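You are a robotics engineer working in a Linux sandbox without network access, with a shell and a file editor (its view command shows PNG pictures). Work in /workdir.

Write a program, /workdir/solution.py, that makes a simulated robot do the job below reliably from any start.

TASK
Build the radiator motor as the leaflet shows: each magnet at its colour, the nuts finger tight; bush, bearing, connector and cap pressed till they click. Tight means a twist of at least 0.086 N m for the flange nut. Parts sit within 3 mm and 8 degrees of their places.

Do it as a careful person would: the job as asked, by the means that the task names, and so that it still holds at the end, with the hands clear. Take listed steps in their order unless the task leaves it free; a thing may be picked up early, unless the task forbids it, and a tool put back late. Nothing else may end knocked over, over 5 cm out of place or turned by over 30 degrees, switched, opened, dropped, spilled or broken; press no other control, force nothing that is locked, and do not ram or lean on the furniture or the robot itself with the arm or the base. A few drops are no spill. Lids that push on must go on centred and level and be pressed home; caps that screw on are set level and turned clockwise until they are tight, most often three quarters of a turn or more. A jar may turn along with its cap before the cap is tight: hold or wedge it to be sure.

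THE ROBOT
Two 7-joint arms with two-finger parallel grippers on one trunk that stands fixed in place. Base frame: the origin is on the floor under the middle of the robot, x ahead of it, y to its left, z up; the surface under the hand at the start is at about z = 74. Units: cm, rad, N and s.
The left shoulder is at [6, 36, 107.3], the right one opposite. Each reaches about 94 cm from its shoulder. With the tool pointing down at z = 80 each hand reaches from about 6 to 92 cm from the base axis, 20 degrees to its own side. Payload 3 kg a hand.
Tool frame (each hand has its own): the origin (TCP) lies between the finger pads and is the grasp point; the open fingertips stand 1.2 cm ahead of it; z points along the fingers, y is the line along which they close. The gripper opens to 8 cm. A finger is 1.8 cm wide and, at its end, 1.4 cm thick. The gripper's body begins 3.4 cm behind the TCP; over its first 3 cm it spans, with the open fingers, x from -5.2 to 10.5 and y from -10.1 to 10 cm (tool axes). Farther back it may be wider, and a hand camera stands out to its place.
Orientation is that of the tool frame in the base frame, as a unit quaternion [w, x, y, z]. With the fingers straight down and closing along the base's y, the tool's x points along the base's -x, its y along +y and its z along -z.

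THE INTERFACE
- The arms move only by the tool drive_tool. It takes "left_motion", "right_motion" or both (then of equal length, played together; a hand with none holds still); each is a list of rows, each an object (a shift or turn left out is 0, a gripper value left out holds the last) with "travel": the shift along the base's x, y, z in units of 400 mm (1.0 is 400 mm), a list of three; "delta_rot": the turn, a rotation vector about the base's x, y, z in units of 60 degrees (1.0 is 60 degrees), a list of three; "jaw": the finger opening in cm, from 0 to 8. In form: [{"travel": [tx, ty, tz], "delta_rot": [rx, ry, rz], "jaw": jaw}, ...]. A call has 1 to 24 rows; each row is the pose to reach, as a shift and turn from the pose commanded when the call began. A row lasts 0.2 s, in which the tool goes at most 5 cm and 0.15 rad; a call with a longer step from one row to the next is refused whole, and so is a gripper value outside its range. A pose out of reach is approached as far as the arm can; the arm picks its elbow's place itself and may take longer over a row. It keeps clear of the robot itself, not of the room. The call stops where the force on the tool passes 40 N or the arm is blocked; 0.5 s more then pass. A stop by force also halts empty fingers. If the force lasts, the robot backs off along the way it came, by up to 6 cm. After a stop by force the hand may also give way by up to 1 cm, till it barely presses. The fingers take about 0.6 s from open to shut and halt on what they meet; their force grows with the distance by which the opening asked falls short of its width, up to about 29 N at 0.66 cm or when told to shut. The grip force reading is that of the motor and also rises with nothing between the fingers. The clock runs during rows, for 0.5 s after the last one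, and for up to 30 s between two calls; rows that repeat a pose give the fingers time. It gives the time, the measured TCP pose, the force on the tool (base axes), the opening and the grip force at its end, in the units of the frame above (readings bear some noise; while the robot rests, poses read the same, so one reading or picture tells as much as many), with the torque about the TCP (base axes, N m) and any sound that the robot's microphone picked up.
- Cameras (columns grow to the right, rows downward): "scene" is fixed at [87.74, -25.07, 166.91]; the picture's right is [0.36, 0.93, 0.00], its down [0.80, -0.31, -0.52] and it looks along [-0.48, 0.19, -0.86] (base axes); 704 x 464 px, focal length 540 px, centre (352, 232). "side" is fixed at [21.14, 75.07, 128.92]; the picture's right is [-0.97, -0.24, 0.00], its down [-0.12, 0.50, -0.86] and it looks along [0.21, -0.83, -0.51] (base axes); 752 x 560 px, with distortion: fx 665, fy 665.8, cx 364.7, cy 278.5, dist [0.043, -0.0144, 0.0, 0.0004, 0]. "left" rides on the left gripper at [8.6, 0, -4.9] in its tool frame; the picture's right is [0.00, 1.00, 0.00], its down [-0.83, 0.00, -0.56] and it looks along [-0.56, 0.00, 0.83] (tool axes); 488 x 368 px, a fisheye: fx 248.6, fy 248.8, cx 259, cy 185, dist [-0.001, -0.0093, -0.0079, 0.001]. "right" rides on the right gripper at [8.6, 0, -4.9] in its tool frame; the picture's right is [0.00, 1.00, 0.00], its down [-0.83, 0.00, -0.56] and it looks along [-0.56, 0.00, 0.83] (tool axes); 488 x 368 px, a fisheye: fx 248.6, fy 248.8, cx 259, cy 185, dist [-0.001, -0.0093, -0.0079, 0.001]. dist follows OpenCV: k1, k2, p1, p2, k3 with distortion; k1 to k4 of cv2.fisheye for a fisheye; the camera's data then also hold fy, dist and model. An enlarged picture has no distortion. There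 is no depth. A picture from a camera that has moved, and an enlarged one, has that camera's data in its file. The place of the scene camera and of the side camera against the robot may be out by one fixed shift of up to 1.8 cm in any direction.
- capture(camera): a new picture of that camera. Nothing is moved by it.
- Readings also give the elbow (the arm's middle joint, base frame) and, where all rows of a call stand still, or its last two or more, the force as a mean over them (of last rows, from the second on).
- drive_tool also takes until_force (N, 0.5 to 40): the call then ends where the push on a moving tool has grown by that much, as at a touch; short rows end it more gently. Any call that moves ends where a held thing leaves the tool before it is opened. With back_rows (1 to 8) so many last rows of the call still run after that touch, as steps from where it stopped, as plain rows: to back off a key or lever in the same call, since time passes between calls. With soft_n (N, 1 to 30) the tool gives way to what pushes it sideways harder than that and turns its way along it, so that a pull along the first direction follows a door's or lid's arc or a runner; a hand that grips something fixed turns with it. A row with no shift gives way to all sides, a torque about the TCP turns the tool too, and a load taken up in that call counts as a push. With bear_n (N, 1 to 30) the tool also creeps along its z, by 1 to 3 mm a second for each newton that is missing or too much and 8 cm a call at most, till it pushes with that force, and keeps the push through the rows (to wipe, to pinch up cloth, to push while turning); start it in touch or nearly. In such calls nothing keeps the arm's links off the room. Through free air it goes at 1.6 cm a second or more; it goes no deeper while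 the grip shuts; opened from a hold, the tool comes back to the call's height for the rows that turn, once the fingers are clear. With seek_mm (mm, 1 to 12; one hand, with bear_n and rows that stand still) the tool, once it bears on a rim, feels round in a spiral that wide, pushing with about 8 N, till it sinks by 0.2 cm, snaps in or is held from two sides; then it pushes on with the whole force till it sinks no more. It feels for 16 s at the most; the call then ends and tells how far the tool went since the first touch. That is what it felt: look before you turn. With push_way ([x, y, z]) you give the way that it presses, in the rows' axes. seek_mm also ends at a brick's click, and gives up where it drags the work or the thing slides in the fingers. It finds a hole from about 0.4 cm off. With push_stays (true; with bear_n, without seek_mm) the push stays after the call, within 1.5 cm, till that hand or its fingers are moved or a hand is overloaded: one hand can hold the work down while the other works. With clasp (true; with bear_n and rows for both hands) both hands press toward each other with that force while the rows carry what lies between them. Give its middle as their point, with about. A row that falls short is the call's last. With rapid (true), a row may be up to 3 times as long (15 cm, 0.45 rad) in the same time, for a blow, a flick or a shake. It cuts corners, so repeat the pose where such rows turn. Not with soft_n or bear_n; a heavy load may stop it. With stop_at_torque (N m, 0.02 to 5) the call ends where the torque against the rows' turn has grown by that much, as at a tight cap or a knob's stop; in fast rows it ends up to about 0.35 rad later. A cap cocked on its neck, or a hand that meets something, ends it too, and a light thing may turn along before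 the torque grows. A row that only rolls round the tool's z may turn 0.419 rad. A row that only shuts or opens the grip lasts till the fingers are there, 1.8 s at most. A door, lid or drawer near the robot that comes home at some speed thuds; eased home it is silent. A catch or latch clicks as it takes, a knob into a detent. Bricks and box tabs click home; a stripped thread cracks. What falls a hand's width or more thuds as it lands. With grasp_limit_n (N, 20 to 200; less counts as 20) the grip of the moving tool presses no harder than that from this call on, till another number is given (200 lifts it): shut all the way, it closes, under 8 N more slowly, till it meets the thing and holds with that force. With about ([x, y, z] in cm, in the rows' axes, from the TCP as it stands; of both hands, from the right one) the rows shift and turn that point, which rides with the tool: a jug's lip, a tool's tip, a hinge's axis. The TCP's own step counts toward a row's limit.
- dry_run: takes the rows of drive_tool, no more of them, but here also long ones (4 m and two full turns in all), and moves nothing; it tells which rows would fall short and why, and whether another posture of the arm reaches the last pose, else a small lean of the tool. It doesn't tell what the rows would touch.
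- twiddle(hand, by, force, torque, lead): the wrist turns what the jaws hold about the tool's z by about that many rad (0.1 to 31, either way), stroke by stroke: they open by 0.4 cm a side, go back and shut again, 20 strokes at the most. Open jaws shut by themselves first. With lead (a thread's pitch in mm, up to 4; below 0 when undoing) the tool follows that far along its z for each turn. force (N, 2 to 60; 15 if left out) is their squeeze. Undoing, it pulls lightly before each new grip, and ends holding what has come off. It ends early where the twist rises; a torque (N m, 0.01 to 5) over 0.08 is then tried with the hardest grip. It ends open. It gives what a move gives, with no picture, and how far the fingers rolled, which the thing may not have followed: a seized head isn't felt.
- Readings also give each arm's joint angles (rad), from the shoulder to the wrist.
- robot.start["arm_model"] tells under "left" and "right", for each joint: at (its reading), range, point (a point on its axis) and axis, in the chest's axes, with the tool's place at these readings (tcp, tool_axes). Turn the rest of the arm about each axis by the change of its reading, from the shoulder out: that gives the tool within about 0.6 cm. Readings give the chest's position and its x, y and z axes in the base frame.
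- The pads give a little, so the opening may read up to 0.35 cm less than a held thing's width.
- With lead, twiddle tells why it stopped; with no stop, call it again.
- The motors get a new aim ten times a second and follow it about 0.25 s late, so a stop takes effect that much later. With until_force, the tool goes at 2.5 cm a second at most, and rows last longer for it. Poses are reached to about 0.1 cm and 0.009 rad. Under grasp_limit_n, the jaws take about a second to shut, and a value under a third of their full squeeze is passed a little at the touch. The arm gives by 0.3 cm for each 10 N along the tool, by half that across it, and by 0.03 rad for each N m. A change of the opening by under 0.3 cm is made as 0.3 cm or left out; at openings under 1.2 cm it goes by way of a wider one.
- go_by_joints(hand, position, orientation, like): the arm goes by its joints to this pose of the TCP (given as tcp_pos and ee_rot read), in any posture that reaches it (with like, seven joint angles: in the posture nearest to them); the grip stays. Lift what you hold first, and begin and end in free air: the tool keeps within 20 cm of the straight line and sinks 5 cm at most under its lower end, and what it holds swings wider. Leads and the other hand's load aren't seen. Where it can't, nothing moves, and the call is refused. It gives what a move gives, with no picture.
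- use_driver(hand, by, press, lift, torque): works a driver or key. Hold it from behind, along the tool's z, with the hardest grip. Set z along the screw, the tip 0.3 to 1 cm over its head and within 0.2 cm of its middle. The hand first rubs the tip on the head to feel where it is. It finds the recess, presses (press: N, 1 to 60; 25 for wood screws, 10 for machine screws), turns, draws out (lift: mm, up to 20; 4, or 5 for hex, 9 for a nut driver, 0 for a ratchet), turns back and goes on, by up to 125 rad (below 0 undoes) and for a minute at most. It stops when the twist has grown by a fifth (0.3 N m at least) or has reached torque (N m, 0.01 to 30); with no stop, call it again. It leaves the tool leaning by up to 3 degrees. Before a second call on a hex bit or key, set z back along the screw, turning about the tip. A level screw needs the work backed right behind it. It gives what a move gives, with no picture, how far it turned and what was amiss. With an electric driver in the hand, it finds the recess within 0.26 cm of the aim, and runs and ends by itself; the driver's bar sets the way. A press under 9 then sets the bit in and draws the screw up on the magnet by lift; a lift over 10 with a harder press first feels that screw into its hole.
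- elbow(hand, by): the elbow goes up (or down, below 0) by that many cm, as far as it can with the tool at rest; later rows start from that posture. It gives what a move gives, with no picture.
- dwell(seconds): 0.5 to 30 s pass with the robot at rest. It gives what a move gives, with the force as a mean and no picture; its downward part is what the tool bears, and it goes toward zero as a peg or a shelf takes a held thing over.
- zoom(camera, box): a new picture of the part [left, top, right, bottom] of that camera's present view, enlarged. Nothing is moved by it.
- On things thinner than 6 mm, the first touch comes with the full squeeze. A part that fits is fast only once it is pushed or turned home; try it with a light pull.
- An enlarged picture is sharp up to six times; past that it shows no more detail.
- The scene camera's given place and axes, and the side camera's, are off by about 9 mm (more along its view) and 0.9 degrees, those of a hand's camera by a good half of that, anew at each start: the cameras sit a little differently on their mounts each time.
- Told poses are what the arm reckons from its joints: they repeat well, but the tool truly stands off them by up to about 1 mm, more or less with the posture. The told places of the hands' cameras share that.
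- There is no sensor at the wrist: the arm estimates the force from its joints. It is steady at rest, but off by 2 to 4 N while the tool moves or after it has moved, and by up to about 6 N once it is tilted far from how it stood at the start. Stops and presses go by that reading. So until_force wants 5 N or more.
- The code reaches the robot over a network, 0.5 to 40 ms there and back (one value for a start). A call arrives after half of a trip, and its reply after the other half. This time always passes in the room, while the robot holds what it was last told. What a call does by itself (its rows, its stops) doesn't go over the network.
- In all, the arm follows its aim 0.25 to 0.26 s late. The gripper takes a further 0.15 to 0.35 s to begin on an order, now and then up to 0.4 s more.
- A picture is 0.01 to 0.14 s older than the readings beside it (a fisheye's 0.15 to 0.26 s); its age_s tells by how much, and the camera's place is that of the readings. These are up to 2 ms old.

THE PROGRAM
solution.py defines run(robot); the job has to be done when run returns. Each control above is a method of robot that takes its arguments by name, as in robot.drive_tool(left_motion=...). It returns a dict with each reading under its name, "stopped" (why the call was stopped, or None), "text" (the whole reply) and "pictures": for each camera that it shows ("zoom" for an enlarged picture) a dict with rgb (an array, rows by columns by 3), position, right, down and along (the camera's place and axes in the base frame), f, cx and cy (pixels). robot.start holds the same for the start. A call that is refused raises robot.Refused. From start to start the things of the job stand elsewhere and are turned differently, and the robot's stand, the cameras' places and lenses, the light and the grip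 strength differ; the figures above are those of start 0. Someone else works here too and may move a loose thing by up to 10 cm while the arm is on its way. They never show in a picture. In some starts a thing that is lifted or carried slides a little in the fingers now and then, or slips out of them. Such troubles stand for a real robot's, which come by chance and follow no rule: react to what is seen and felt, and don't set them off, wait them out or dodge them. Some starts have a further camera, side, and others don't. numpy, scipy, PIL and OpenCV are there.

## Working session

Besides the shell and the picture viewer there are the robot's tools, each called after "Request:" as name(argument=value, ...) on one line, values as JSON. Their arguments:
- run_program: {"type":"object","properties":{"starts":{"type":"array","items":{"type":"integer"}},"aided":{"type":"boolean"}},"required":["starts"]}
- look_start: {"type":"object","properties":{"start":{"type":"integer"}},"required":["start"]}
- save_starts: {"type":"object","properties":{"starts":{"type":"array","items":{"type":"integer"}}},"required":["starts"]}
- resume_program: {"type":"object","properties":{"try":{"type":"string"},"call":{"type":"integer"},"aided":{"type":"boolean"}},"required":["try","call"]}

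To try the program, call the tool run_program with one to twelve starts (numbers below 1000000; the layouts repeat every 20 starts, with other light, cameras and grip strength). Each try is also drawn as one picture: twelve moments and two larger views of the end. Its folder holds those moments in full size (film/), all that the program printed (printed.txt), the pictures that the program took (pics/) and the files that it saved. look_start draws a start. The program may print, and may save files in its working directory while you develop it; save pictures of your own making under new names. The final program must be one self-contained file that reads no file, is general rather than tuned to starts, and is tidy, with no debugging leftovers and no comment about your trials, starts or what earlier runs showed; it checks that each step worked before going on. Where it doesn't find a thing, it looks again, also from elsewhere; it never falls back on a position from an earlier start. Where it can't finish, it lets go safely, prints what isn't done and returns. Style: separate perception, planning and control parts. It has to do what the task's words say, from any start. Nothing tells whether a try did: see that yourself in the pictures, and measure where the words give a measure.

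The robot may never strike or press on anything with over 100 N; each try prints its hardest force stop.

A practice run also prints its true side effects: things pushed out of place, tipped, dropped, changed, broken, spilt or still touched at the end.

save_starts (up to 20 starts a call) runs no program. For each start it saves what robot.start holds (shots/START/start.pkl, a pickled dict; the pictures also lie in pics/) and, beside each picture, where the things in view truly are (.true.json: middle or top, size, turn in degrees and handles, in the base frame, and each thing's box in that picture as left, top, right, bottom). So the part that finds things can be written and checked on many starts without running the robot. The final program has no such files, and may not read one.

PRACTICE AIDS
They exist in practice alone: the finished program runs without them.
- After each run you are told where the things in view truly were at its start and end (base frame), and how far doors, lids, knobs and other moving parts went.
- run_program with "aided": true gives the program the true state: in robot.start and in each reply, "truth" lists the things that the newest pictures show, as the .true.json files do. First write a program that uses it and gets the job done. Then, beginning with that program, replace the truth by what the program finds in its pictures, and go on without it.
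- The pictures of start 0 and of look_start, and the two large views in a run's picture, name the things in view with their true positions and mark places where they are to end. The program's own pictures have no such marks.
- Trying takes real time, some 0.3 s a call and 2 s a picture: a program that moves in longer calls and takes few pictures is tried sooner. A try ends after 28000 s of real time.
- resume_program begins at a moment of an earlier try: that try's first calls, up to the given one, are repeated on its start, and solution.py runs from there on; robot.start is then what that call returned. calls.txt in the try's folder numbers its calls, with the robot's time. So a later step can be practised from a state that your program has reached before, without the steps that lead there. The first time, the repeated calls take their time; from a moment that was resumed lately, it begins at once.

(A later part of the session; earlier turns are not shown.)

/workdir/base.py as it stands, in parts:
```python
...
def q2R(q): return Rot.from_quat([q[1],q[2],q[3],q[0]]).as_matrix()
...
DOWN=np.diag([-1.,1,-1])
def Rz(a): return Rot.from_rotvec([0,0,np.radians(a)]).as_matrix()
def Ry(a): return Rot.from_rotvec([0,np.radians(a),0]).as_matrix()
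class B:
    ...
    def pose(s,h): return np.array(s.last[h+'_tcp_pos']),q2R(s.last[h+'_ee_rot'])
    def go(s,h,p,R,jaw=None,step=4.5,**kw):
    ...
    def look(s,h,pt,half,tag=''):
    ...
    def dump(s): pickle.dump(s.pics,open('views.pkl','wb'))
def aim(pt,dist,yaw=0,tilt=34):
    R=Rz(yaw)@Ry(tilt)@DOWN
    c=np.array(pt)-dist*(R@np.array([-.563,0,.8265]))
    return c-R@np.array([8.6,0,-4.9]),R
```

View /workdir/pics/v.png

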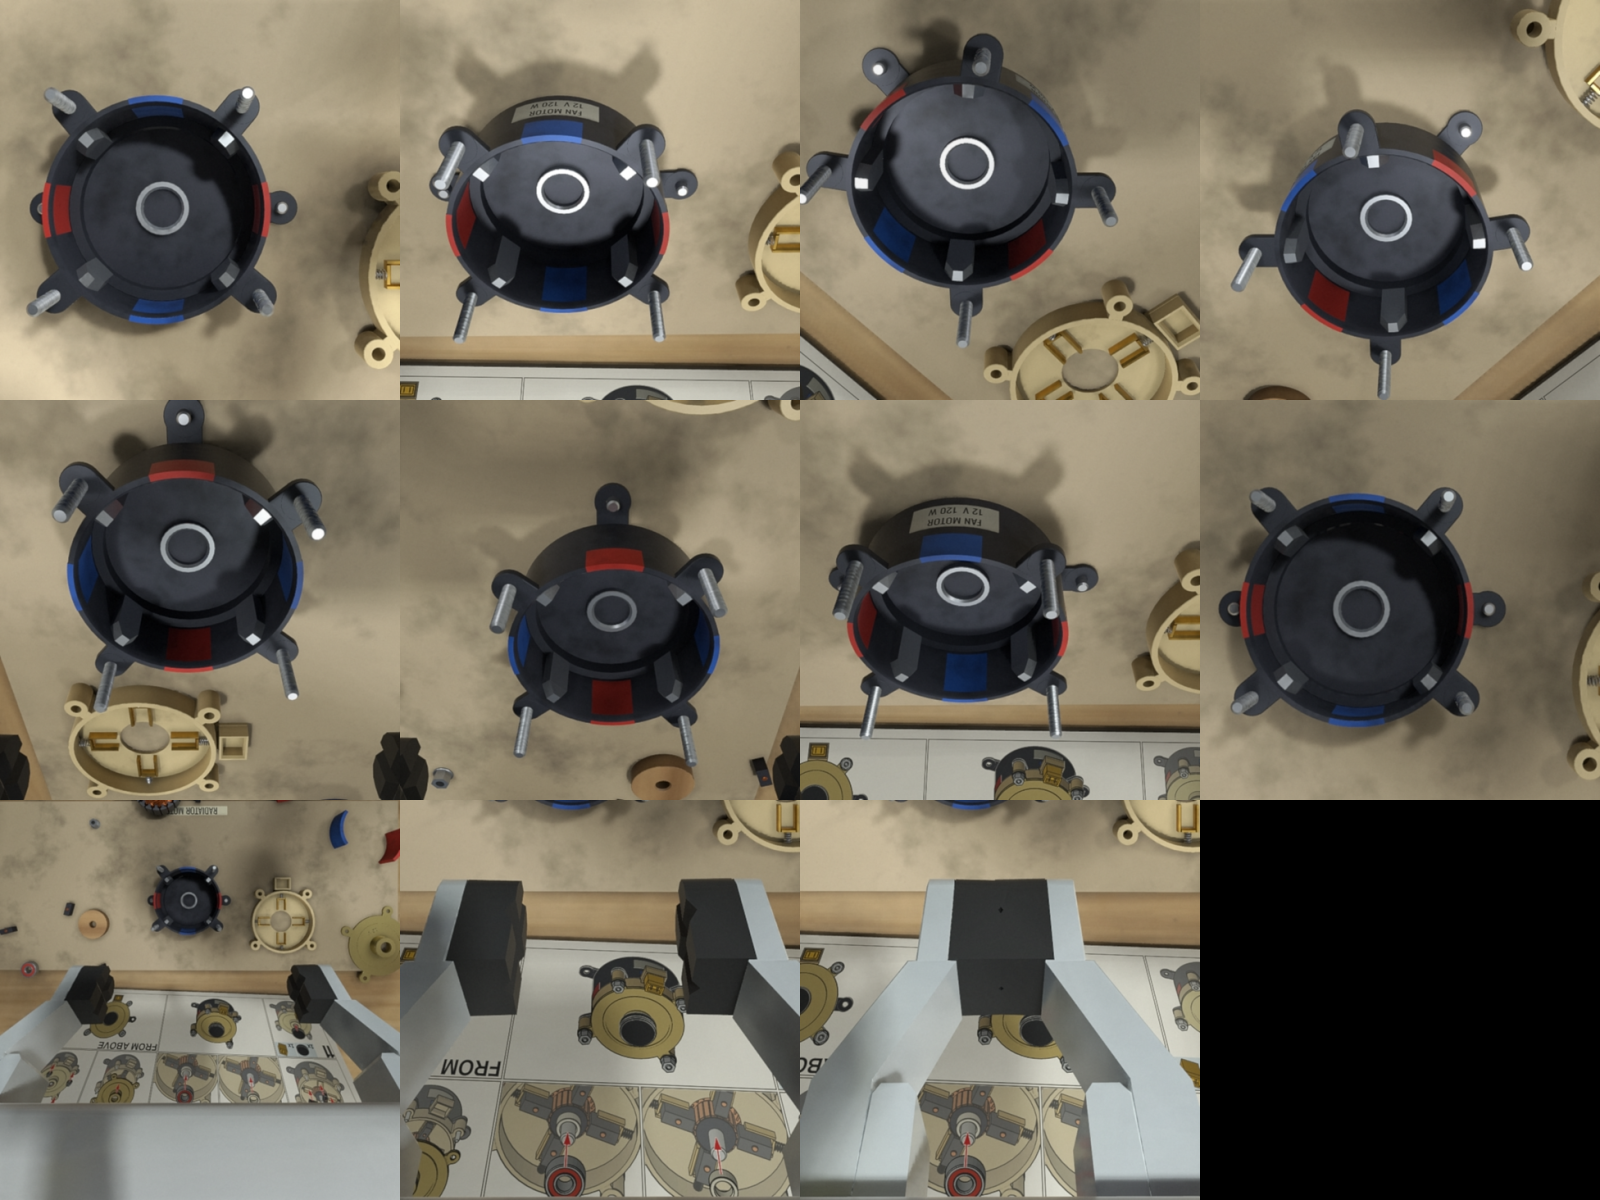

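```bash
cd /workdir; cat > e1.py <<'E'
def run(robot):
    b=B(robot); h='right'
    P=np.array([50,-5,92.]); R0=DOWN
    def show(t):
        p,R=b.pose(h); print('%-8s'%t,(p-P).round(2),(Rot.from_matrix(R@R0.T).as_rotvec()*1000).round(0),b.last[h+'_force'],b.last[h+'_moment'],b.last['chest position'],b.last[h+'_joint angles'][3:])
    def cam():
        p,R=b.pose(h);pic=robot.zoom(camera=h,box=[200,100,300,200])['pictures']['zoom'];print('   cam',(R.T@(pic['position']-p)).round(2),(R.T@pic['along']).round(4))
    def rel(d,rv=(0,0,0),n=1,still=0):
        rows=[dict(travel=[x/40*k/n for x in d],delta_rot=[x/np.radians(60)*k/n for x in rv]) for k in range(1,n+1)]
        b.last=robot.drive_tool(right_motion=rows+rows[-1:]*still); show(str(d)+str(rv))
    b.go('left',[50,30,105],DOWN)
    b.go(h,P,R0); show('go'); cam()
    for k in range(3): b.last=robot.dwell(seconds=0.5); show('dwell')
    cam(); cam()
    for k in range(2): rel((0,0,0))
    for k in range(4): rel((.03,0,0))
    for k in range(4): rel((-.03,0,0))
    cam()
    for k in range(3): rel((0,.1,0))
    for k in range(3): rel((0,-.1,0))
    for k in range(4): rel((0,0,-.5))
    cam()
    for k in range(2): rel((0,0,1))
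    for k in range(3): rel((0,0,0),(0,.004,0))
    for k in range(3): rel((0,0,0),(0,-.004,0))
    rel((0,0,-3),n=10);rel((0,0,3),n=10);rel((0,0,-3),n=10,still=4);rel((0,0,3),n=1)
    cam()
E
cat base.py e1.py > solution.py
```

```text
(no output)
```

Request:
run_program(starts=[3])

```text
start 3: the program ran to its end; ended at 38 s after 43 calls; force stops 0; side effects: none; picture: runs/005_start3/film.png
truly, at the start (base frame, cm): red field magnet middle [40.9, 34.7, 76.3], turned -164.0 degrees; blue field magnet middle [35.6, 27.5, 76.3], turned -90.0 degrees; red field magnet middle [32.7, 10.7, 76.3], turned 42.0 degrees; blue field magnet middle [27.2, 23.7, 75.4], turned -79.0 degrees; rewound armature middle [51.1, -13.0, 78.4], turned -90.0 degrees; brush plate middle [52.4, 17.3, 75.7], turned 94.0 degrees; carbon brush middle [27.4, -18.2, 74.5], turned -119.0 degrees; carbon brush middle [28.3, 5.0, 74.5], turned 139.0 degrees; carbon brush middle [57.0, -20.4, 75.4], turned 48.0 degrees; carbon brush middle [35.0, -36.1, 74.5], turned -176.0 degrees; nylon spacer middle [59.3, -36.2, 74.3], turned -64.0 degrees; motor end shield middle [58.1, 33.8, 75.7], turned 77.0 degrees; bronze bush middle [66.9, -28.7, 74.5], turned -168.0 degrees; shaft bearing middle [44.7, -26.2, 75.3], turned -176.0 degrees; flange nut middle [34.1, -13.0, 75.3], turned -90.0 degrees; flange nut middle [32.9, -19.4, 75.3], turned 38.0 degrees
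truly, at the end (base frame, cm): red field magnet middle [40.9, 34.7, 76.3], turned -164.0 degrees; blue field magnet middle [35.6, 27.5, 76.3], turned -90.0 degrees; red field magnet middle [32.7, 10.7, 76.3], turned 42.0 degrees; blue field magnet middle [27.2, 23.7, 75.4], turned -79.0 degrees; rewound armature middle [51.1, -13.0, 78.4], turned -90.0 degrees; brush plate middle [52.4, 17.3, 75.7], turned 94.0 degrees; carbon brush middle [27.4, -18.2, 74.5], turned -119.0 degrees; carbon brush middle [28.3, 5.0, 74.5], turned 139.0 degrees; carbon brush middle [57.0, -20.4, 75.4], turned 48.0 degrees; carbon brush middle [35.0, -36.1, 74.5], turned -176.0 degrees; nylon spacer middle [59.3, -36.2, 74.3], turned -64.0 degrees; motor end shield middle [58.1, 33.8, 75.7], turned 77.0 degrees; bronze bush middle [66.9, -28.7, 74.5], turned -168.0 degrees; shaft bearing middle [44.7, -26.2, 75.3], turned -176.0 degrees; flange nut middle [34.1, -13.0, 75.3], turned -90.0 degrees; flange nut middle [32.9, -19.4, 75.3], turned 38.0 degrees
0.705, 0.688]
(0, -0.1, 0)(0, 0, 0) [-0.01  0.02  0.05] [0. 2. 2.] [3.1, 0.6, -1.7] [-0.02, 0.24, 0.01] [0.01, 0.0, 107.31] [2.253, -0.105, 0.703, 0.686]
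(0, 0, -0.5)(0, 0, 0) [-0.02  0.04 -0.44] [0. 2. 2.] [2.0, -1.0, -1.0] [0.1, 0.11, 0.03] [0.01, 0.0, 107.31] [2.255, -0.11, 0.693, 0.691]
(0, 0, -0.5)(0, 0, 0) [-0.03  0.02 -0.97] [0. 2. 2.] [0.3, -0.9, -0.2] [0.07, -0.02, -0.05] [0.0, 0.0, 107.31] [2.257, -0.117, 0.681, 0.695]
(0, 0, -0.5)(0, 0, 0) [ 0.    0.05 -1.43] [0. 0. 2.] [2.8, 0.0, 0.3] [-0.16, 0.14, 0.01] [0.01, 0.0, 107.31] [2.258, -0.124, 0.67, 0.7]
(0, 0, -0.5)(0, 0, 0) [-0.03  0.03 -1.89] [0. 0. 2.] [2.5, -0.1, 0.6] [-0.03, 0.16, 0.08] [0.0, 0.0, 107.31] [2.258, -0.129, 0.66, 0.703]
   cam [ 8.51  0.06 -4.98] [-5.625e-01  3.000e-04  8.267e-01]
(0, 0, 1)(0, 0, 0) [-0.01  0.   -0.92] [0. 2. 2.] [2.8, -0.1, -1.8] [0.02, 0.12, 0.0] [0.01, 0.0, 107.31] [2.257, -0.115, 0.682, 0.695]
(0, 0, 1)(0, 0, 0) [-0.03 -0.01  0.03] [0. 2. 2.] [3.5, -0.4, -2.5] [0.05, 0.32, -0.13] [0.02, 0.0, 107.31] [2.255, -0.103, 0.705, 0.686]
(0, 0, 0)(0, 0.004, 0) [-0.03  0.01  0.03] [0. 2. 2.] [3.5, -0.4, -2.2] [0.05, 0.32, -0.12] [0.01, 0.0, 107.31] [2.253, -0.103, 0.703, 0.686]
(0, 0, 0)(0, 0.004, 0) [-0.01  0.01  0.04] [0. 8. 2.] [2.7, 0.3, -2.3] [0.06, 0.2, -0.09] [0.0, 0.0, 107.31] [2.248, -0.096, 0.714, 0.679]
(0, 0, 0)(0, 0.004, 0) [-0.02  0.01  0.03] [ 0. 10.  2.] [2.7, 0.3, -2.3] [0.06, 0.2, -0.1] [0.01, 0.0, 107.31] [2.248, -0.096, 0.714, 0.679]
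(0, 0, 0)(0, -0.004, 0) [-0.02  0.    0.03] [ 0. 10.  2.] [2.8, 0.3, -2.3] [0.06, 0.21, -0.1] [0.01, 0.0, 107.31] [2.248, -0.096, 0.714, 0.679]
(0, 0, 0)(0, -0.004, 0) [-0.04  0.    0.03] [0. 2. 2.] [2.6, 0.6, -2.3] [-0.01, 0.27, 0.02] [0.01, 0.0, 107.31] [2.253, -0.103, 0.703, 0.686]
(0, 0, 0)(0, -0.004, 0) [-0.03  0.01  0.03] [0. 2. 2.] [2.7, 0.5, -2.3] [-0.01, 0.27, 0.02] [0.01, 0.0, 107.31] [2.253, -0.103, 0.703, 0.686]
(0, 0, -3)(0, 0, 0) [-0.01  0.04 -2.91] [0. 2. 2.] [1.5, 1.4, 0.3] [-0.16, 0.19, 0.17] [0.01, 0.0, 107.31] [2.26, -0.141, 0.639, 0.712]
(0, 0, 3)(0, 0, 0) [-0.06  0.    0.06] [0. 2. 2.] [1.7, 0.0, -2.7] [0.08, 0.1, -0.1] [0.01, 0.0, 107.31] [2.255, -0.103, 0.703, 0.684]
(0, 0, -3)(0, 0, 0) [-0.03  0.02 -2.91] [0. 2. 2.] [4.3, 1.2, -0.1] [-0.01, 0.45, 0.06] [0.01, 0.0, 107.31] [2.262, -0.141, 0.637, 0.71]
(0, 0, 3)(0, 0, 0) [ 0.01 -0.04  0.08] [0. 2. 2.] [2.0, 0.8, -3.3] [0.04, 0.13, 0.03] [0.03, 0.0, 107.31] [2.255, -0.101, 0.705, 0.682]
   cam [ 8.56  0.05 -4.94] [-5.638e-01  2.000e-04  8.259e-01]
```

```bash
cd /workdir; d=$(ls -d runs/*|tail -1); head -22 $d/printed.txt
```

```text
go       [ 0.01 -0.11  0.05] [0. 2. 2.] [1.1, -0.1, -1.2] [0.04, 0.07, -0.03] [0.01, 0.0, 107.31] [2.255, -0.103, 0.703, 0.682]
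   cam [ 8.56  0.05 -4.96] [-0.5642 -0.      0.8257]
dwell    [ 0.01 -0.12  0.05] [0. 2. 2.] [1.1, -0.2, -1.3] [0.05, 0.08, -0.03] [0.01, 0.0, 107.31] [2.255, -0.103, 0.703, 0.682]
dwell    [ 0.01 -0.12  0.05] [0. 2. 2.] [1.1, -0.4, -1.3] [0.06, 0.06, -0.03] [0.01, 0.0, 107.31] [2.255, -0.103, 0.703, 0.682]
dwell    [ 0.01 -0.12  0.05] [0. 2. 2.] [1.1, -0.3, -1.2] [0.05, 0.07, -0.02] [0.01, 0.0, 107.31] [2.255, -0.103, 0.703, 0.682]
   cam [ 8.56  0.06 -4.96] [-5.641e-01 -2.000e-04  8.258e-01]
   cam [ 8.56  0.06 -4.96] [-5.641e-01 -2.000e-04  8.258e-01]
(0, 0, 0)(0, 0, 0) [ 0.01 -0.03  0.07] [0. 2. 2.] [1.3, -0.2, -1.4] [-0.02, -0.05, -0.09] [0.01, 0.0, 107.31] [2.253, -0.105, 0.705, 0.686]
(0, 0, 0)(0, 0, 0) [ 0.01 -0.03  0.07] [0. 2. 2.] [1.5, 0.1, -1.4] [-0.04, -0.02, -0.09] [0.01, 0.0, 107.31] [2.253, -0.105, 0.705, 0.686]
(0.03, 0, 0)(0, 0, 0) [ 0.01 -0.03  0.07] [0. 2. 2.] [1.5, -0.1, -1.3] [-0.03, -0.02, -0.08] [0.01, 0.0, 107.31] [2.253, -0.105, 0.705, 0.686]
(0.03, 0, 0)(0, 0, 0) [ 0.01 -0.03  0.07] [0. 2. 2.] [1.5, 0.1, -1.4] [-0.04, -0.03, -0.1] [0.01, 0.0, 107.31] [2.253, -0.105, 0.705, 0.686]
(0.03, 0, 0)(0, 0, 0) [ 0.01 -0.03  0.07] [0. 2. 2.] [1.3, -0.2, -1.3] [-0.02, -0.04, -0.08] [0.01, 0.0, 107.31] [2.253, -0.105, 0.705, 0.686]
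(0.03, 0, 0)(0, 0, 0) [ 0.11 -0.05  0.05] [0. 2. 2.] [1.7, 0.0, -1.2] [-0.07, -0.04, -0.08] [0.01, 0.0, 107.31] [2.25, -0.105, 0.705, 0.684]
(-0.03, 0, 0)(0, 0, 0) [ 0.1  -0.05  0.05] [0. 2. 2.] [1.7, -0.3, -1.2] [-0.04, -0.05, -0.08] [0.01, 0.0, 107.31] [2.25, -0.105, 0.705, 0.684]
(-0.03, 0, 0)(0, 0, 0) [ 0.   -0.01  0.06] [0. 2. 2.] [1.8, 0.4, -2.0] [-0.04, -0.01, -0.06] [0.01, 0.0, 107.31] [2.253, -0.105, 0.705, 0.686]
(-0.03, 0, 0)(0, 0, 0) [ 0.01 -0.01  0.06] [0. 2. 2.] [1.9, 0.3, -1.9] [-0.04, 0.01, -0.06] [0.01, 0.0, 107.31] [2.253, -0.105, 0.705, 0.686]
(-0.03, 0, 0)(0, 0, 0) [ 0.01 -0.01  0.06] [0. 2. 2.] [1.7, 0.4, -1.8] [-0.04, 0.0, -0.06] [0.01, 0.0, 107.31] [2.253, -0.105, 0.705, 0.686]
   cam [ 8.53  0.04 -4.95] [-5.640e-01 -5.000e-04  8.258e-01]
(0, 0.1, 0)(0, 0, 0) [0.   0.13 0.05] [0. 2. 2.] [2.0, 0.6, -1.8] [-0.04, 0.09, -0.02] [0.02, 0.0, 107.31] [2.251, -0.105, 0.705, 0.689]
(0, 0.1, 0)(0, 0, 0) [-0.01  0.23  0.08] [0. 2. 2.] [2.6, -0.4, -1.8] [-0.04, 0.16, -0.06] [0.01, 0.0, 107.31] [2.248, -0.106, 0.705, 0.691]
(0, 0.1, 0)(0, 0, 0) [-0.01  0.32  0.05] [0. 2. 2.] [3.3, 0.3, -1.9] [-0.13, 0.21, 0.03] [0.01, 0.0, 107.31] [2.246, -0.106, 0.707, 0.693]
(0, -0.1, 0)(0, 0, 0) [-0.02  0.22  0.06] [0. 2. 2.] [3.2, 0.1, -1.4] [-0.09, 0.23, -0.09] [0.01, 0.0, 107.31] [2.248, -0.106, 0.705, 0.689]
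```

```bash
cd /workdir; python3 - <<'E'
import pickle,numpy as np
from base import *
np.set_printoptions(suppress=True,linewidth=200)
for s in range(20):
    d=pickle.load(open(f'shots/{s}/start.pkl','rb'))
    o=[]
    for h in ('left','right'):
        p=d['pictures'][h];R=q2R(d[h+'_ee_rot'])
        o+=[p['rgb'].shape[:2],p['f'],(R.T@(p['position']-d[h+'_tcp_pos'])).round(2)]
    print(s,*o)
V=pickle.load(open('runs/004_start0/views.pkl','rb'))
for v in V: print(v['hand'],v['tag'],(v['R'].T@(v['position']-v['tcp'])).round(2),(v['position']-v['tcp']-v['R']@[8.6,0,-4.9]).round(2),v['f'],v['rgb'].shape,np.round(v['box']))
E
```

```text
0 (368, 488) 248.6 [ 8.63 -0.03 -4.87] (368, 488) 248.6 [ 8.56  0.09 -5.  ]
1 (368, 488) 248.6 [ 8.57  0.02 -4.84] (368, 488) 248.6 [ 8.58 -0.13 -4.97]
2 (368, 488) 248.6 [ 8.56  0.01 -4.87] (368, 488) 248.6 [ 8.65 -0.08 -4.99]
3 (368, 488) 248.6 [ 8.63 -0.03 -4.85] (368, 488) 248.6 [ 8.55  0.07 -4.96]
4 (368, 488) 248.6 [ 8.6  -0.03 -4.85] (368, 488) 248.6 [ 8.74  0.03 -4.99]
5 (368, 488) 248.6 [ 8.59 -0.01 -4.84] (368, 488) 248.6 [ 8.35  0.06 -4.51]
6 (368, 488) 248.6 [ 8.62  0.   -4.86] (368, 488) 248.6 [ 8.57  0.13 -5.  ]
7 (368, 488) 248.6 [ 8.58  0.03 -4.86] (368, 488) 248.6 [ 8.63 -0.08 -4.95]
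8 (368, 488) 248.6 [ 8.63  0.05 -4.85] (368, 488) 248.6 [ 8.51  0.01 -4.94]
9 (368, 488) 248.6 [ 8.57 -0.01 -4.89] (368, 488) 248.6 [ 8.7   0.06 -4.97]
10 (368, 488) 248.6 [ 8.58 -0.02 -4.87] (368, 488) 248.6 [ 8.65  0.09 -4.97]
11 (368, 488) 248.6 [ 8.61 -0.03 -4.84] (368, 488) 248.6 [ 8.88  0.13 -4.8 ]
12 (368, 488) 248.6 [ 8.57  0.04 -4.84] (368, 488) 248.6 [ 8.54 -0.1  -4.99]
13 (368, 488) 248.6 [ 8.6  -0.04 -4.85] (368, 488) 248.6 [ 8.7   0.03 -4.98]
14 (368, 488) 248.6 [ 8.58 -0.03 -4.85] (368, 488) 248.6 [ 8.69  0.04 -4.95]
15 (368, 488) 248.6 [ 8.59  0.08 -4.84] (368, 488) 248.6 [ 8.54 -0.08 -4.98]
16 (368, 488) 248.6 [ 8.74 -0.01 -4.73] (368, 488) 248.6 [ 8.68 -0.02 -4.99]
17 (368, 488) 248.6 [ 8.59  0.06 -4.81] (368, 488) 248.6 [ 8.57 -0.1  -4.98]
18 (368, 488) 248.6 [ 8.55 -0.   -4.86] (368, 488) 248.6 [ 8.73 -0.04 -5.  ]
19 (368, 488) 248.6 [ 8.63 -0.04 -4.86] (368, 488) 248.6 [ 8.67  0.08 -5.01]
right cal [ 8.66  0.11 -4.97] [-0.01  0.11  0.09] 615.4 (488, 488, 3) [170.  95. 349. 274.]
right cal [ 8.57  0.1  -4.99] [0.03 0.1  0.09] 616.6 (488, 488, 3) [170.  95. 349. 274.]
right cal [ 8.54  0.07 -5.01] [-0.    0.11  0.1 ] 615.0 (488, 488, 3) [168.  97. 348. 276.]
right cal [ 8.66  0.07 -4.96] [0.03 0.08 0.07] 616.6 (488, 488, 3) [170.  96. 349. 275.]
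right cal [ 8.48  0.02 -4.98] [-0.02  0.12  0.08] 526.5 (488, 488, 3) [157.  84. 361. 287.]
right cal [ 8.7   0.03 -4.98] [0.03 0.1  0.08] 528.0 (488, 488, 3) [158.  83. 361. 286.]
right cal [ 8.59  0.11 -4.98] [-0.    0.11  0.08] 615.4 (488, 488, 3) [169.  95. 348. 274.]
right cal [ 8.63  0.11 -4.96] [0.01 0.11 0.06] 906.7 (488, 488, 3) [195. 121. 323. 249.]
right fing [ 8.64  0.1  -4.95] [-0.    0.1   0.06] 264.4 (488, 488, 3) [108. 147. 410. 368.]
right fing [ 8.64  0.1  -4.95] [-0.    0.1   0.06] 609.6 (488, 488, 3) [184. 223. 334. 368.]
right fing [ 8.64  0.1  -4.95] [-0.    0.1   0.06] 609.6 (488, 488, 3) [184. 223. 334. 368.]
left cal [ 8.6  -0.01 -4.86] [-0.02 -0.01 -0.03] 616.2 (488, 488, 3) [170.  95. 349. 274.]
left cal [ 8.61 -0.05 -4.85] [-0.01 -0.05 -0.05] 618.3 (488, 488, 3) [170.  95. 349. 274.]
left cal [ 8.62 -0.01 -4.84] [-0.01 -0.03 -0.06] 616.6 (488, 488, 3) [170.  95. 349. 275.]
left cal [ 8.59 -0.05 -4.83] [-0.04 -0.03 -0.07] 617.0 (488, 488, 3) [170.  95. 349. 274.]
left cal [ 8.59  0.02 -4.83] [-0.02  0.01 -0.07] 525.9 (488, 488, 3) [157.  83. 361. 287.]
left cal [ 8.59 -0.03 -4.82] [-0.03 -0.01 -0.08] 527.7 (488, 488, 3) [157.  83. 360. 286.]
left cal [ 8.61 -0.02 -4.83] [ 0.   -0.02 -0.07] 617.9 (488, 488, 3) [171.  96. 349. 275.]
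left cal [ 8.58 -0.02 -4.87] [ 0.   -0.02 -0.03] 906.7 (488, 488, 3) [195. 120. 322. 248.]
left fing [ 8.59 -0.02 -4.86] [-0.01 -0.02 -0.04] 264.4 (488, 488, 3) [108. 147. 410. 368.]
left fing [ 8.59 -0.02 -4.86] [-0.01 -0.02 -0.04] 609.6 (488, 488, 3) [184. 223. 334. 368.]
left fing [ 8.59 -0.02 -4.86] [-0.01 -0.02 -0.04] 609.6 (488, 488, 3) [184. 223. 334. 368.]
```

```bash
cd /workdir; cat > e1.py <<'E'
def run(robot):
    b=B(robot)
    b.go('left',[45,35,105],DOWN)
    def shot(h,x,y):
        R=Ry(26)@DOWN
        p=np.array([x,y,108.])-R@np.array([8.6,0,-4.9])
        b.go(h,p,R); b.look(h,[x,y,74],15.5,'survey')
    for x,y in [(38,-44),(66,-44),(66,-20),(38,-20)]: shot('right',x,y)
    b.go('right',[45,-38,105],DOWN)
    for x,y in [(38,36),(62,36),(62,8),(38,8)]: shot('left',x,y)
    b.dump()
E
cat base.py e1.py > solution.py
```

```text
(no output)
```

Request:
run_program(starts=[0,1,2,3,4,5])

```text
start 0: the program ran to its end; ended at 18 s after 18 calls; force stops 0; side effects: none; picture: runs/006_start0/film.png
truly, at the start (base frame, cm): red field magnet middle [43.3, 31.3, 76.3], turned 77.0 degrees; blue field magnet middle [40.6, 22.5, 76.3], turned -90.0 degrees; red field magnet middle [32.8, 13.8, 74.7], turned 10.0 degrees; blue field magnet middle [31.9, 20.0, 75.4], turned -147.0 degrees; rewound armature middle [33.7, -7.0, 77.5], turned -2.0 degrees; brush plate middle [54.5, 13.5, 75.7], turned -90.0 degrees; carbon brush middle [57.2, -32.5, 75.4], turned -75.0 degrees; carbon brush middle [34.4, -0.4, 75.1], turned 177.0 degrees; carbon brush middle [63.6, -17.1, 75.4], turned -68.0 degrees; carbon brush middle [53.6, -22.2, 75.4], turned 164.0 degrees; nylon spacer middle [31.3, -32.4, 74.3], turned -118.0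 degrees; motor end shield middle [59.5, 30.0, 75.7], turned -64.0 degrees; bronze bush middle [37.6, -40.8, 74.5], turned 112.0 degrees; shaft bearing middle [63.8, -29.0, 75.3], turned 56.0 degrees; flange nut middle [39.1, -18.0, 75.3], turned -90.0 degrees; flange nut middle [30.8, -19.7, 74.4], turned 4.0 degrees
truly, at the end (base frame, cm): red field magnet middle [43.3, 31.3, 76.3], turned 77.0 degrees; blue field magnet middle [40.6, 22.5, 76.3], turned -90.0 degrees; red field magnet middle [32.8, 13.8, 74.7], turned 10.0 degrees; blue field magnet middle [31.9, 20.0, 75.4], turned -147.0 degrees; rewound armature middle [33.7, -7.0, 77.5], turned -2.0 degrees; brush plate middle [54.5, 13.5, 75.7], turned -90.0 degrees; carbon brush middle [57.2, -32.5, 75.4], turned -75.0 degrees; carbon brush middle [34.4, -0.4, 75.1], turned 177.0 degrees; carbon brush middle [63.6, -17.1, 75.4], turned -68.0 degrees; carbon brush middle [53.6, -22.2, 75.4], turned 164.0 degrees; nylon spacer middle [31.3, -32.4, 74.3], turned -118.0 degrees; motor end shield middle [59.5, 30.0, 75.7], turned -64.0 degrees; bronze bush middle [37.6, -40.8, 74.5], turned 112.0 degrees; shaft bearing middle [63.8, -29.0, 75.3], turned 56.0 degrees; flange nut middle [39.1, -18.0, 75.3], turned -90.0 degrees; flange nut middle [30.8, -19.7, 74.4], turned 4.0 degrees

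start 1: the program ran to its end; ended at 21 s after 18 calls; force stops 0; side effects: none; picture: runs/006_start1/film.png
truly, at the start (base frame, cm): red field magnet middle [41.6, 30.5, 76.3], turned -37.0 degrees; blue field magnet middle [35.6, 22.5, 76.3], turned -90.0 degrees; red field magnet middle [30.8, 14.7, 76.3], turned 112.0 degrees; blue field magnet middle [26.5, 20.7, 75.4], turned -10.0 degrees; rewound armature middle [65.9, -33.1, 77.5], turned 79.0 degrees; brush plate middle [45.7, 13.1, 75.7], turned -105.0 degrees; carbon brush middle [46.6, -21.2, 75.4], turned -11.0 degrees; carbon brush middle [28.4, -19.8, 74.5], turned -161.0 degrees; carbon brush middle [32.7, -2.3, 75.4], turned 109.0 degrees; carbon brush middle [52.9, -38.2, 75.1], turned 114.0 degrees; nylon spacer middle [26.3, -35.9, 74.3], turned -115.0 degrees; motor end shield middle [59.1, 28.4, 75.7], turned -75.0 degrees; bronze bush middle [56.4, -28.7, 75.4], turned -54.0 degrees; shaft bearing middle [27.5, -15.9, 74.4], turned -128.0 degrees; flange nut middle [34.1, -18.0, 75.3], turned -90.0 degrees; flange nut middle [30.4, -24.0, 75.3], turned -34.0 degrees
truly, at the end (base frame, cm): red field magnet middle [41.6, 30.5, 76.3], turned -37.0 degrees; blue field magnet middle [35.6, 22.5, 76.3], turned -90.0 degrees; red field magnet middle [30.8, 14.7, 76.3], turned 112.0 degrees; blue field magnet middle [26.5, 20.7, 75.4], turned -10.0 degrees; rewound armature middle [65.9, -33.1, 77.5], turned 79.0 degrees; brush plate middle [45.7, 13.1, 75.7], turned -105.0 degrees; carbon brush middle [46.6, -21.2, 75.4], turned -11.0 degrees; carbon brush middle [28.4, -19.8, 74.5], turned -161.0 degrees; carbon brush middle [32.7, -2.3, 75.4], turned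 109.0 degrees; carbon brush middle [52.9, -38.2, 75.1], turned 114.0 degrees; nylon spacer middle [26.3, -35.9, 74.3], turned -115.0 degrees; motor end shield middle [59.1, 28.4, 75.7], turned -75.0 degrees; bronze bush middle [56.4, -28.7, 75.4], turned -54.0 degrees; shaft bearing middle [27.5, -15.9, 74.4], turned -128.0 degrees; flange nut middle [34.1, -18.0, 75.3], turned -90.0 degrees; flange nut middle [30.4, -24.0, 75.3], turned -34.0 degrees

start 2: the program ran to its end; ended at 22 s after 18 calls; force stops 0; side effects: none; picture: runs/006_start2/film.png
truly, at the start (base frame, cm): red field magnet middle [46.1, 31.7, 76.3], turned 81.0 degrees; blue field magnet middle [40.6, 22.5, 76.3], turned -90.0 degrees; red field magnet middle [40.6, 10.5, 76.3], turned -90.0 degrees; blue field magnet middle [32.4, 11.7, 74.6], turned -16.0 degrees; rewound armature middle [33.6, 0.6, 77.5], turned -64.0 degrees; brush plate middle [54.5, 13.5, 75.7], turned -90.0 degrees; carbon brush middle [38.8, -37.0, 75.4], turned -77.0 degrees; carbon brush middle [50.2, -35.1, 75.4], turned 90.0 degrees; carbon brush middle [51.0, -21.5, 75.4], turned 133.0 degrees; carbon brush middle [43.9, -15.4, 75.4], turned 19.0 degrees; nylon spacer middle [32.0, -44.9, 74.3], turned 117.0 degrees; motor end shield middle [63.0, 27.6, 75.7], turned 152.0 degrees; bronze bush middle [42.8, -21.7, 75.4], turned -89.0 degrees; shaft bearing middle [48.5, -42.1, 74.4], turned -125.0 degrees; flange nut middle [39.1, -18.0, 75.3], turned -90.0 degrees; flange nut middle [31.8, -19.0, 74.4], turned 136.0 degrees
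truly, at the end (base frame, cm): red field magnet middle [46.1, 31.7, 76.3], turned 81.0 degrees; blue field magnet middle [40.6, 22.5, 76.3], turned -90.0 degrees; red field magnet middle [40.6, 10.5, 76.3], turned -90.0 degrees; blue field magnet middle [32.4, 11.7, 74.6], turned -16.0 degrees; rewound armature middle [33.6, 0.6, 77.5], turned -64.0 degrees; brush plate middle [54.5, 13.5, 75.7], turned -90.0 degrees; carbon brush middle [38.8, -37.0, 75.4], turned -77.0 degrees; carbon brush middle [50.2, -35.1, 75.4], turned 90.0 degrees; carbon brush middle [51.0, -21.5, 75.4], turned 133.0 degrees; carbon brush middle [43.9, -15.4, 75.4], turned 19.0 degrees; nylon spacer middle [32.0, -44.9, 74.3], turned 117.0 degrees; motor end shield middle [63.0, 27.6, 75.7], turned 152.0 degrees; bronze bush middle [42.8, -21.7, 75.4], turned -89.0 degrees; shaft bearing middle [48.5, -42.1, 74.4], turned -125.0 degrees; flange nut middle [39.1, -18.0, 75.3], turned -90.0 degrees; flange nut middle [31.8, -19.0, 74.4], turned 136.0 degrees

start 3: the program ran to its end; ended at 18 s after 18 calls; force stops 0; side effects: none; picture: runs/006_start3/film.png
truly, at the start (base frame, cm): red field magnet middle [40.9, 34.7, 76.3], turned -164.0 degrees; blue field magnet middle [35.6, 27.5, 76.3], turned -90.0 degrees; red field magnet middle [32.7, 10.7, 76.3], turned 42.0 degrees; blue field magnet middle [27.2, 23.7, 75.4], turned -79.0 degrees; rewound armature middle [51.1, -13.0, 78.4], turned -90.0 degrees; brush plate middle [52.4, 17.3, 75.7], turned 94.0 degrees; carbon brush middle [27.4, -18.2, 74.5], turned -119.0 degrees; carbon brush middle [28.3, 5.0, 74.5], turned 139.0 degrees; carbon brush middle [57.0, -20.4, 75.4], turned 48.0 degrees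; carbon brush middle [35.0, -36.1, 74.5], turned -176.0 degrees; nylon spacer middle [59.3, -36.2, 74.3], turned -64.0 degrees; motor end shield middle [58.1, 33.8, 75.7], turned 77.0 degrees; bronze bush middle [66.9, -28.7, 74.5], turned -168.0 degrees; shaft bearing middle [44.7, -26.2, 75.3], turned -176.0 degrees; flange nut middle [34.1, -13.0, 75.3], turned -90.0 degrees; flange nut middle [32.9, -19.4, 75.3], turned 38.0 degrees
truly, at the end (base frame, cm): red field magnet middle [40.9, 34.7, 76.3], turned -164.0 degrees; blue field magnet middle [35.6, 27.5, 76.3], turned -90.0 degrees; red field magnet middle [32.7, 10.7, 76.3], turned 42.0 degrees; blue field magnet middle [27.2, 23.7, 75.4], turned -79.0 degrees; rewound armature middle [51.1, -13.0, 78.4], turned -90.0 degrees; brush plate middle [52.4, 17.3, 75.7], turned 94.0 degrees; carbon brush middle [27.4, -18.2, 74.5], turned -119.0 degrees; carbon brush middle [28.3, 5.0, 74.5], turned 139.0 degrees; carbon brush middle [57.0, -20.4, 75.4], turned 48.0 degrees; carbon brush middle [35.0, -36.1, 74.5], turned -176.0 degrees; nylon spacer middle [59.3, -36.2, 74.3], turned -64.0 degrees; motor end shield middle [58.1, 33.8, 75.7], turned 77.0 degrees; bronze bush middle [66.9, -28.7, 74.5], turned -168.0 degrees; shaft bearing middle [44.7, -26.2, 75.3], turned -176.0 degrees; flange nut middle [34.1, -13.0, 75.3], turned -90.0 degrees; flange nut middle [32.9, -19.4, 75.3], turned 38.0 degrees

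start 4: the program ran to its end; ended at 21 s after 18 calls; force stops 0; side effects: none; picture: runs/006_start4/film.png
truly, at the start (base frame, cm): red field magnet middle [30.6, 36.1, 76.3], turned -70.0 degrees; blue field magnet middle [35.6, 27.5, 76.3], turned -90.0 degrees; red field magnet middle [31.0, 6.5, 76.3], turned -30.0 degrees; blue field magnet middle [28.5, 25.3, 75.0], turned 20.0 degrees; rewound armature middle [51.8, -39.8, 77.5], turned -11.0 degrees; brush plate middle [47.8, 18.3, 75.7], turned -7.0 degrees; carbon brush middle [27.0, -7.7, 74.5], turned 94.0 degrees; carbon brush middle [66.4, -19.8, 74.5], turned 138.0 degrees; carbon brush middle [28.3, -27.3, 74.5], turned -111.0 degrees; carbon brush middle [34.3, -16.8, 75.4], turned 55.0 degrees; nylon spacer middle [40.3, -23.8, 75.2], turned 116.0 degrees; motor end shield middle [53.3, 36.0, 75.7], turned -19.0 degrees; bronze bush middle [30.7, -18.7, 75.4], turned 155.0 degrees; shaft bearing middle [32.4, -5.0, 75.3], turned -149.0 degrees; flange nut middle [34.1, -13.0, 75.3], turned -90.0 degrees; flange nut middle [26.5, -19.8, 74.4], turned 57.0 degrees
truly, at the end (base frame, cm): red field magnet middle [30.6, 36.1, 76.3], turned -70.0 degrees; blue field magnet middle [35.6, 27.5, 76.3], turned -90.0 degrees; red field magnet middle [31.0, 6.5, 76.3], turned -30.0 degrees; blue field magnet middle [28.5, 25.3, 75.0], turned 20.0 degrees; rewound armature middle [51.8, -39.8, 77.5], turned -11.0 degrees; brush plate middle [47.8, 18.3, 75.7], turned -7.0 degrees; carbon brush middle [27.0, -7.7, 74.5], turned 94.0 degrees; carbon brush middle [66.4, -19.8, 74.5], turned 138.0 degrees; carbon brush middle [28.3, -27.3, 74.5], turned -111.0 degrees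; carbon brush middle [34.3, -16.8, 75.4], turned 55.0 degrees; nylon spacer middle [40.3, -23.8, 75.2], turned 116.0 degrees; motor end shield middle [53.3, 36.0, 75.7], turned -19.0 degrees; bronze bush middle [30.7, -18.7, 75.4], turned 155.0 degrees; shaft bearing middle [32.4, -5.0, 75.3], turned -149.0 degrees; flange nut middle [34.1, -13.0, 75.3], turned -90.0 degrees; flange nut middle [26.5, -19.8, 74.4], turned 57.0 degrees

start 5: the program ran to its end; ended at 18 s after 18 calls; force stops 0; side effects: none; picture: runs/006_start5/film.png
truly, at the start (base frame, cm): red field magnet middle [51.7, 40.7, 75.4], turned 75.0 degrees; blue field magnet middle [40.6, 22.5, 76.3], turned -90.0 degrees; red field magnet middle [32.0, 13.7, 75.4], turned 63.0 degrees; blue field magnet middle [40.6, 16.5, 76.3], turned -90.0 degrees; rewound armature middle [40.3, 1.1, 78.4], turned 112.0 degrees; brush plate middle [54.5, 13.5, 75.7], turned -90.0 degrees; carbon brush middle [58.0, -39.4, 74.5], turned 6.0 degrees; carbon brush middle [31.6, -26.9, 74.5], turned 10.0 degrees; carbon brush middle [49.5, -41.6, 74.5], turned 90.0 degrees; carbon brush middle [39.9, -40.2, 74.5], turned 48.0 degrees; nylon spacer middle [49.5, -46.7, 74.3], turned 175.0 degrees; motor end shield middle [39.2, 36.3, 75.4], turned -132.0 degrees; bronze bush middle [38.5, -46.8, 74.5], turned 109.0 degrees; shaft bearing middle [36.2, -7.8, 75.3], turned 136.0 degrees; flange nut middle [39.1, -18.0, 75.3], turned -90.0 degrees; flange nut middle [32.0, -19.5, 74.4], turned 143.0 degrees
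truly, at the end (base frame, cm): red field magnet middle [51.7, 40.7, 75.4], turned 75.0 degrees; blue field magnet middle [40.6, 22.5, 76.3], turned -90.0 degrees; red field magnet middle [32.0, 13.7, 75.4], turned 63.0 degrees; blue field magnet middle [40.6, 16.5, 76.3], turned -90.0 degrees; rewound armature middle [40.3, 1.1, 78.4], turned 112.0 degrees; brush plate middle [54.5, 13.5, 75.7], turned -90.0 degrees; carbon brush middle [58.0, -39.4, 74.5], turned 6.0 degrees; carbon brush middle [31.6, -26.9, 74.5], turned 10.0 degrees; carbon brush middle [49.5, -41.6, 74.5], turned 90.0 degrees; carbon brush middle [39.9, -40.2, 74.5], turned 48.0 degrees; nylon spacer middle [49.5, -46.7, 74.3], turned 175.0 degrees; motor end shield middle [39.2, 36.3, 75.4], turned -132.0 degrees; bronze bush middle [38.5, -46.8, 74.5], turned 109.0 degrees; shaft bearing middle [36.2, -7.8, 75.3], turned 136.0 degrees; flange nut middle [39.1, -18.0, 75.3], turned -90.0 degrees; flange nut middle [32.0, -19.5, 74.4], turned 143.0 degrees
```

```bash
cd /workdir; ls runs; cat > mosaic.py <<'E'
import pickle,numpy as np,cv2,sys,glob
def top(v,x0,x1,y0,y1,res,z):
    X,Y=np.meshgrid(np.arange(x1,x0,-res),np.arange(y1,y0,-res),indexing='ij')
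    P=np.stack([X,Y,np.full_like(X,z)],-1)-v['position']
    d=P@v['along']; u=P@v['right']/d*v['f']+v['cx']; w=P@v['down']/d*v['f']+v['cy']
    im=cv2.remap(np.ascontiguousarray(v['rgb']),u.astype('f4'),w.astype('f4'),cv2.INTER_LINEAR)
    h,wd=v['rgb'].shape[:2]
    ok=(u>1)&(u<wd-2)&(w>1)&(w<h-2)&(d>0)
    return im,np.where(ok,np.hypot(P[...,0],P[...,1]),1e9)
def mosaic(V,res=0.08):
    o=None
    for v in V:
        im,d=top(v,20,86,-62,54,res,74.8)
        if o is None: o,D=im,d
        else: m=d<D; o[m]=im[m]; D=np.minimum(d,D)
    return o[...,::-1]
if __name__=='__main__':
    cv2.imwrite('pics/v.png',np.vstack([mosaic([v for v in pickle.load(open(f+'/views.pkl','rb')) if v['tag']=='survey']) for f in sys.argv[1:]]))
E
python3 mosaic.py $(ls -d runs/*|tail -6|head -2)
```

```text
002_start0
003_start0
004_start0
005_start3
006_start0
006_start1
006_start2
006_start3
006_start4
006_start5
```

View /workdir/pics/v.png

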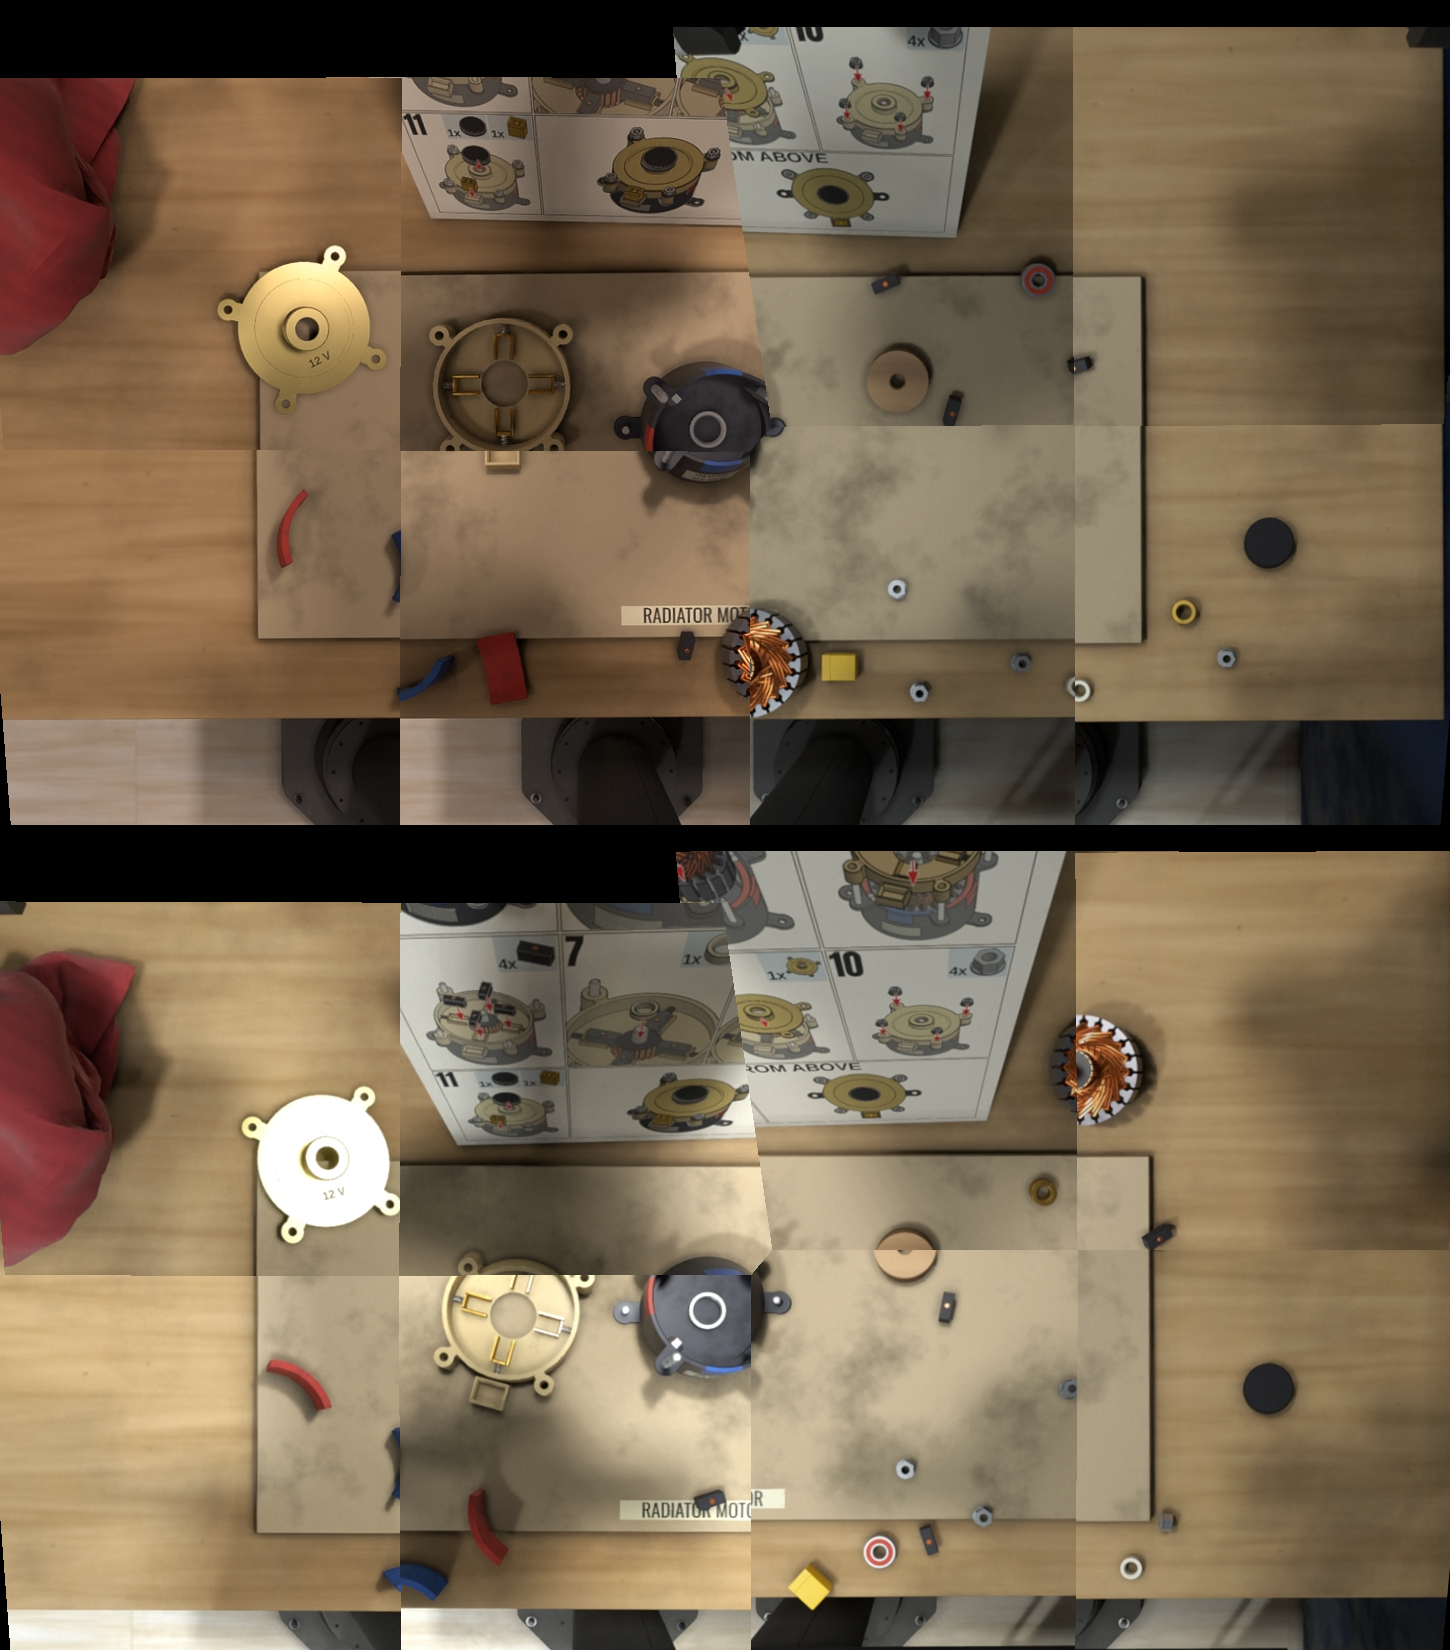

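```bash
cd /workdir; cat > e1.py <<'E'
def run(robot):
    b=B(robot)
    b.go('left',[45,35,105],DOWN)
    L={'right':[('brush',(53.6,-22.2,75.4),1.8),('bearing',(63.8,-29,75.3),2),('cap',(43.1,-47.5,74.4),2.8),('bush',(37.6,-40.8,74.5),1.8),('spacer',(31.3,-32.4,74.3),1.8),('nut',(39.1,-18,75.3),1.8),('conn',(33,-13.2,74.8),2.6),('arm',(33.7,-7,77.5),5.5),('disc',(55.7,-18,75.4),3.5),('house',(51.5,0,78),7.5)],
       'left':[('plate',(54.5,13.5,75.7),8),('shield',(59.5,30,75.7),7.5),('magnet',(40.6,22.5,76.3),4),('house',(51.5,0,78),7.5)]}
    for h in L:
        for name,pt,half in L[h]:
            pt=np.array(pt); big=half>5
            for yaw,tilt in [(0,34),(-70,0),(70,0),(0,-1)]:
                p,R=aim(pt,20 if big else 16,yaw,tilt)
                if tilt<0:
                    R=Rz(-90 if name=='conn' else 0)@DOWN; p=pt+[0,0,7 if big else 5.]+R@np.array([6. if big else 4,0,0])
                    p[2]=max(p[2],84 if big else 81)
                    if name in('conn','arm'): p[2]=84
                q,_=b.pose(h)
                b.go(h,p,R); b.look(h,pt,half,name)
            b.go(h,b.pose(h)[0]+[0,0,6],DOWN)
        b.go(h,[45,35 if h=='left' else -35,105],DOWN,8)
    b.dump()
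E
cat base.py e1.py > solution.py
```

```text
(no output)
```

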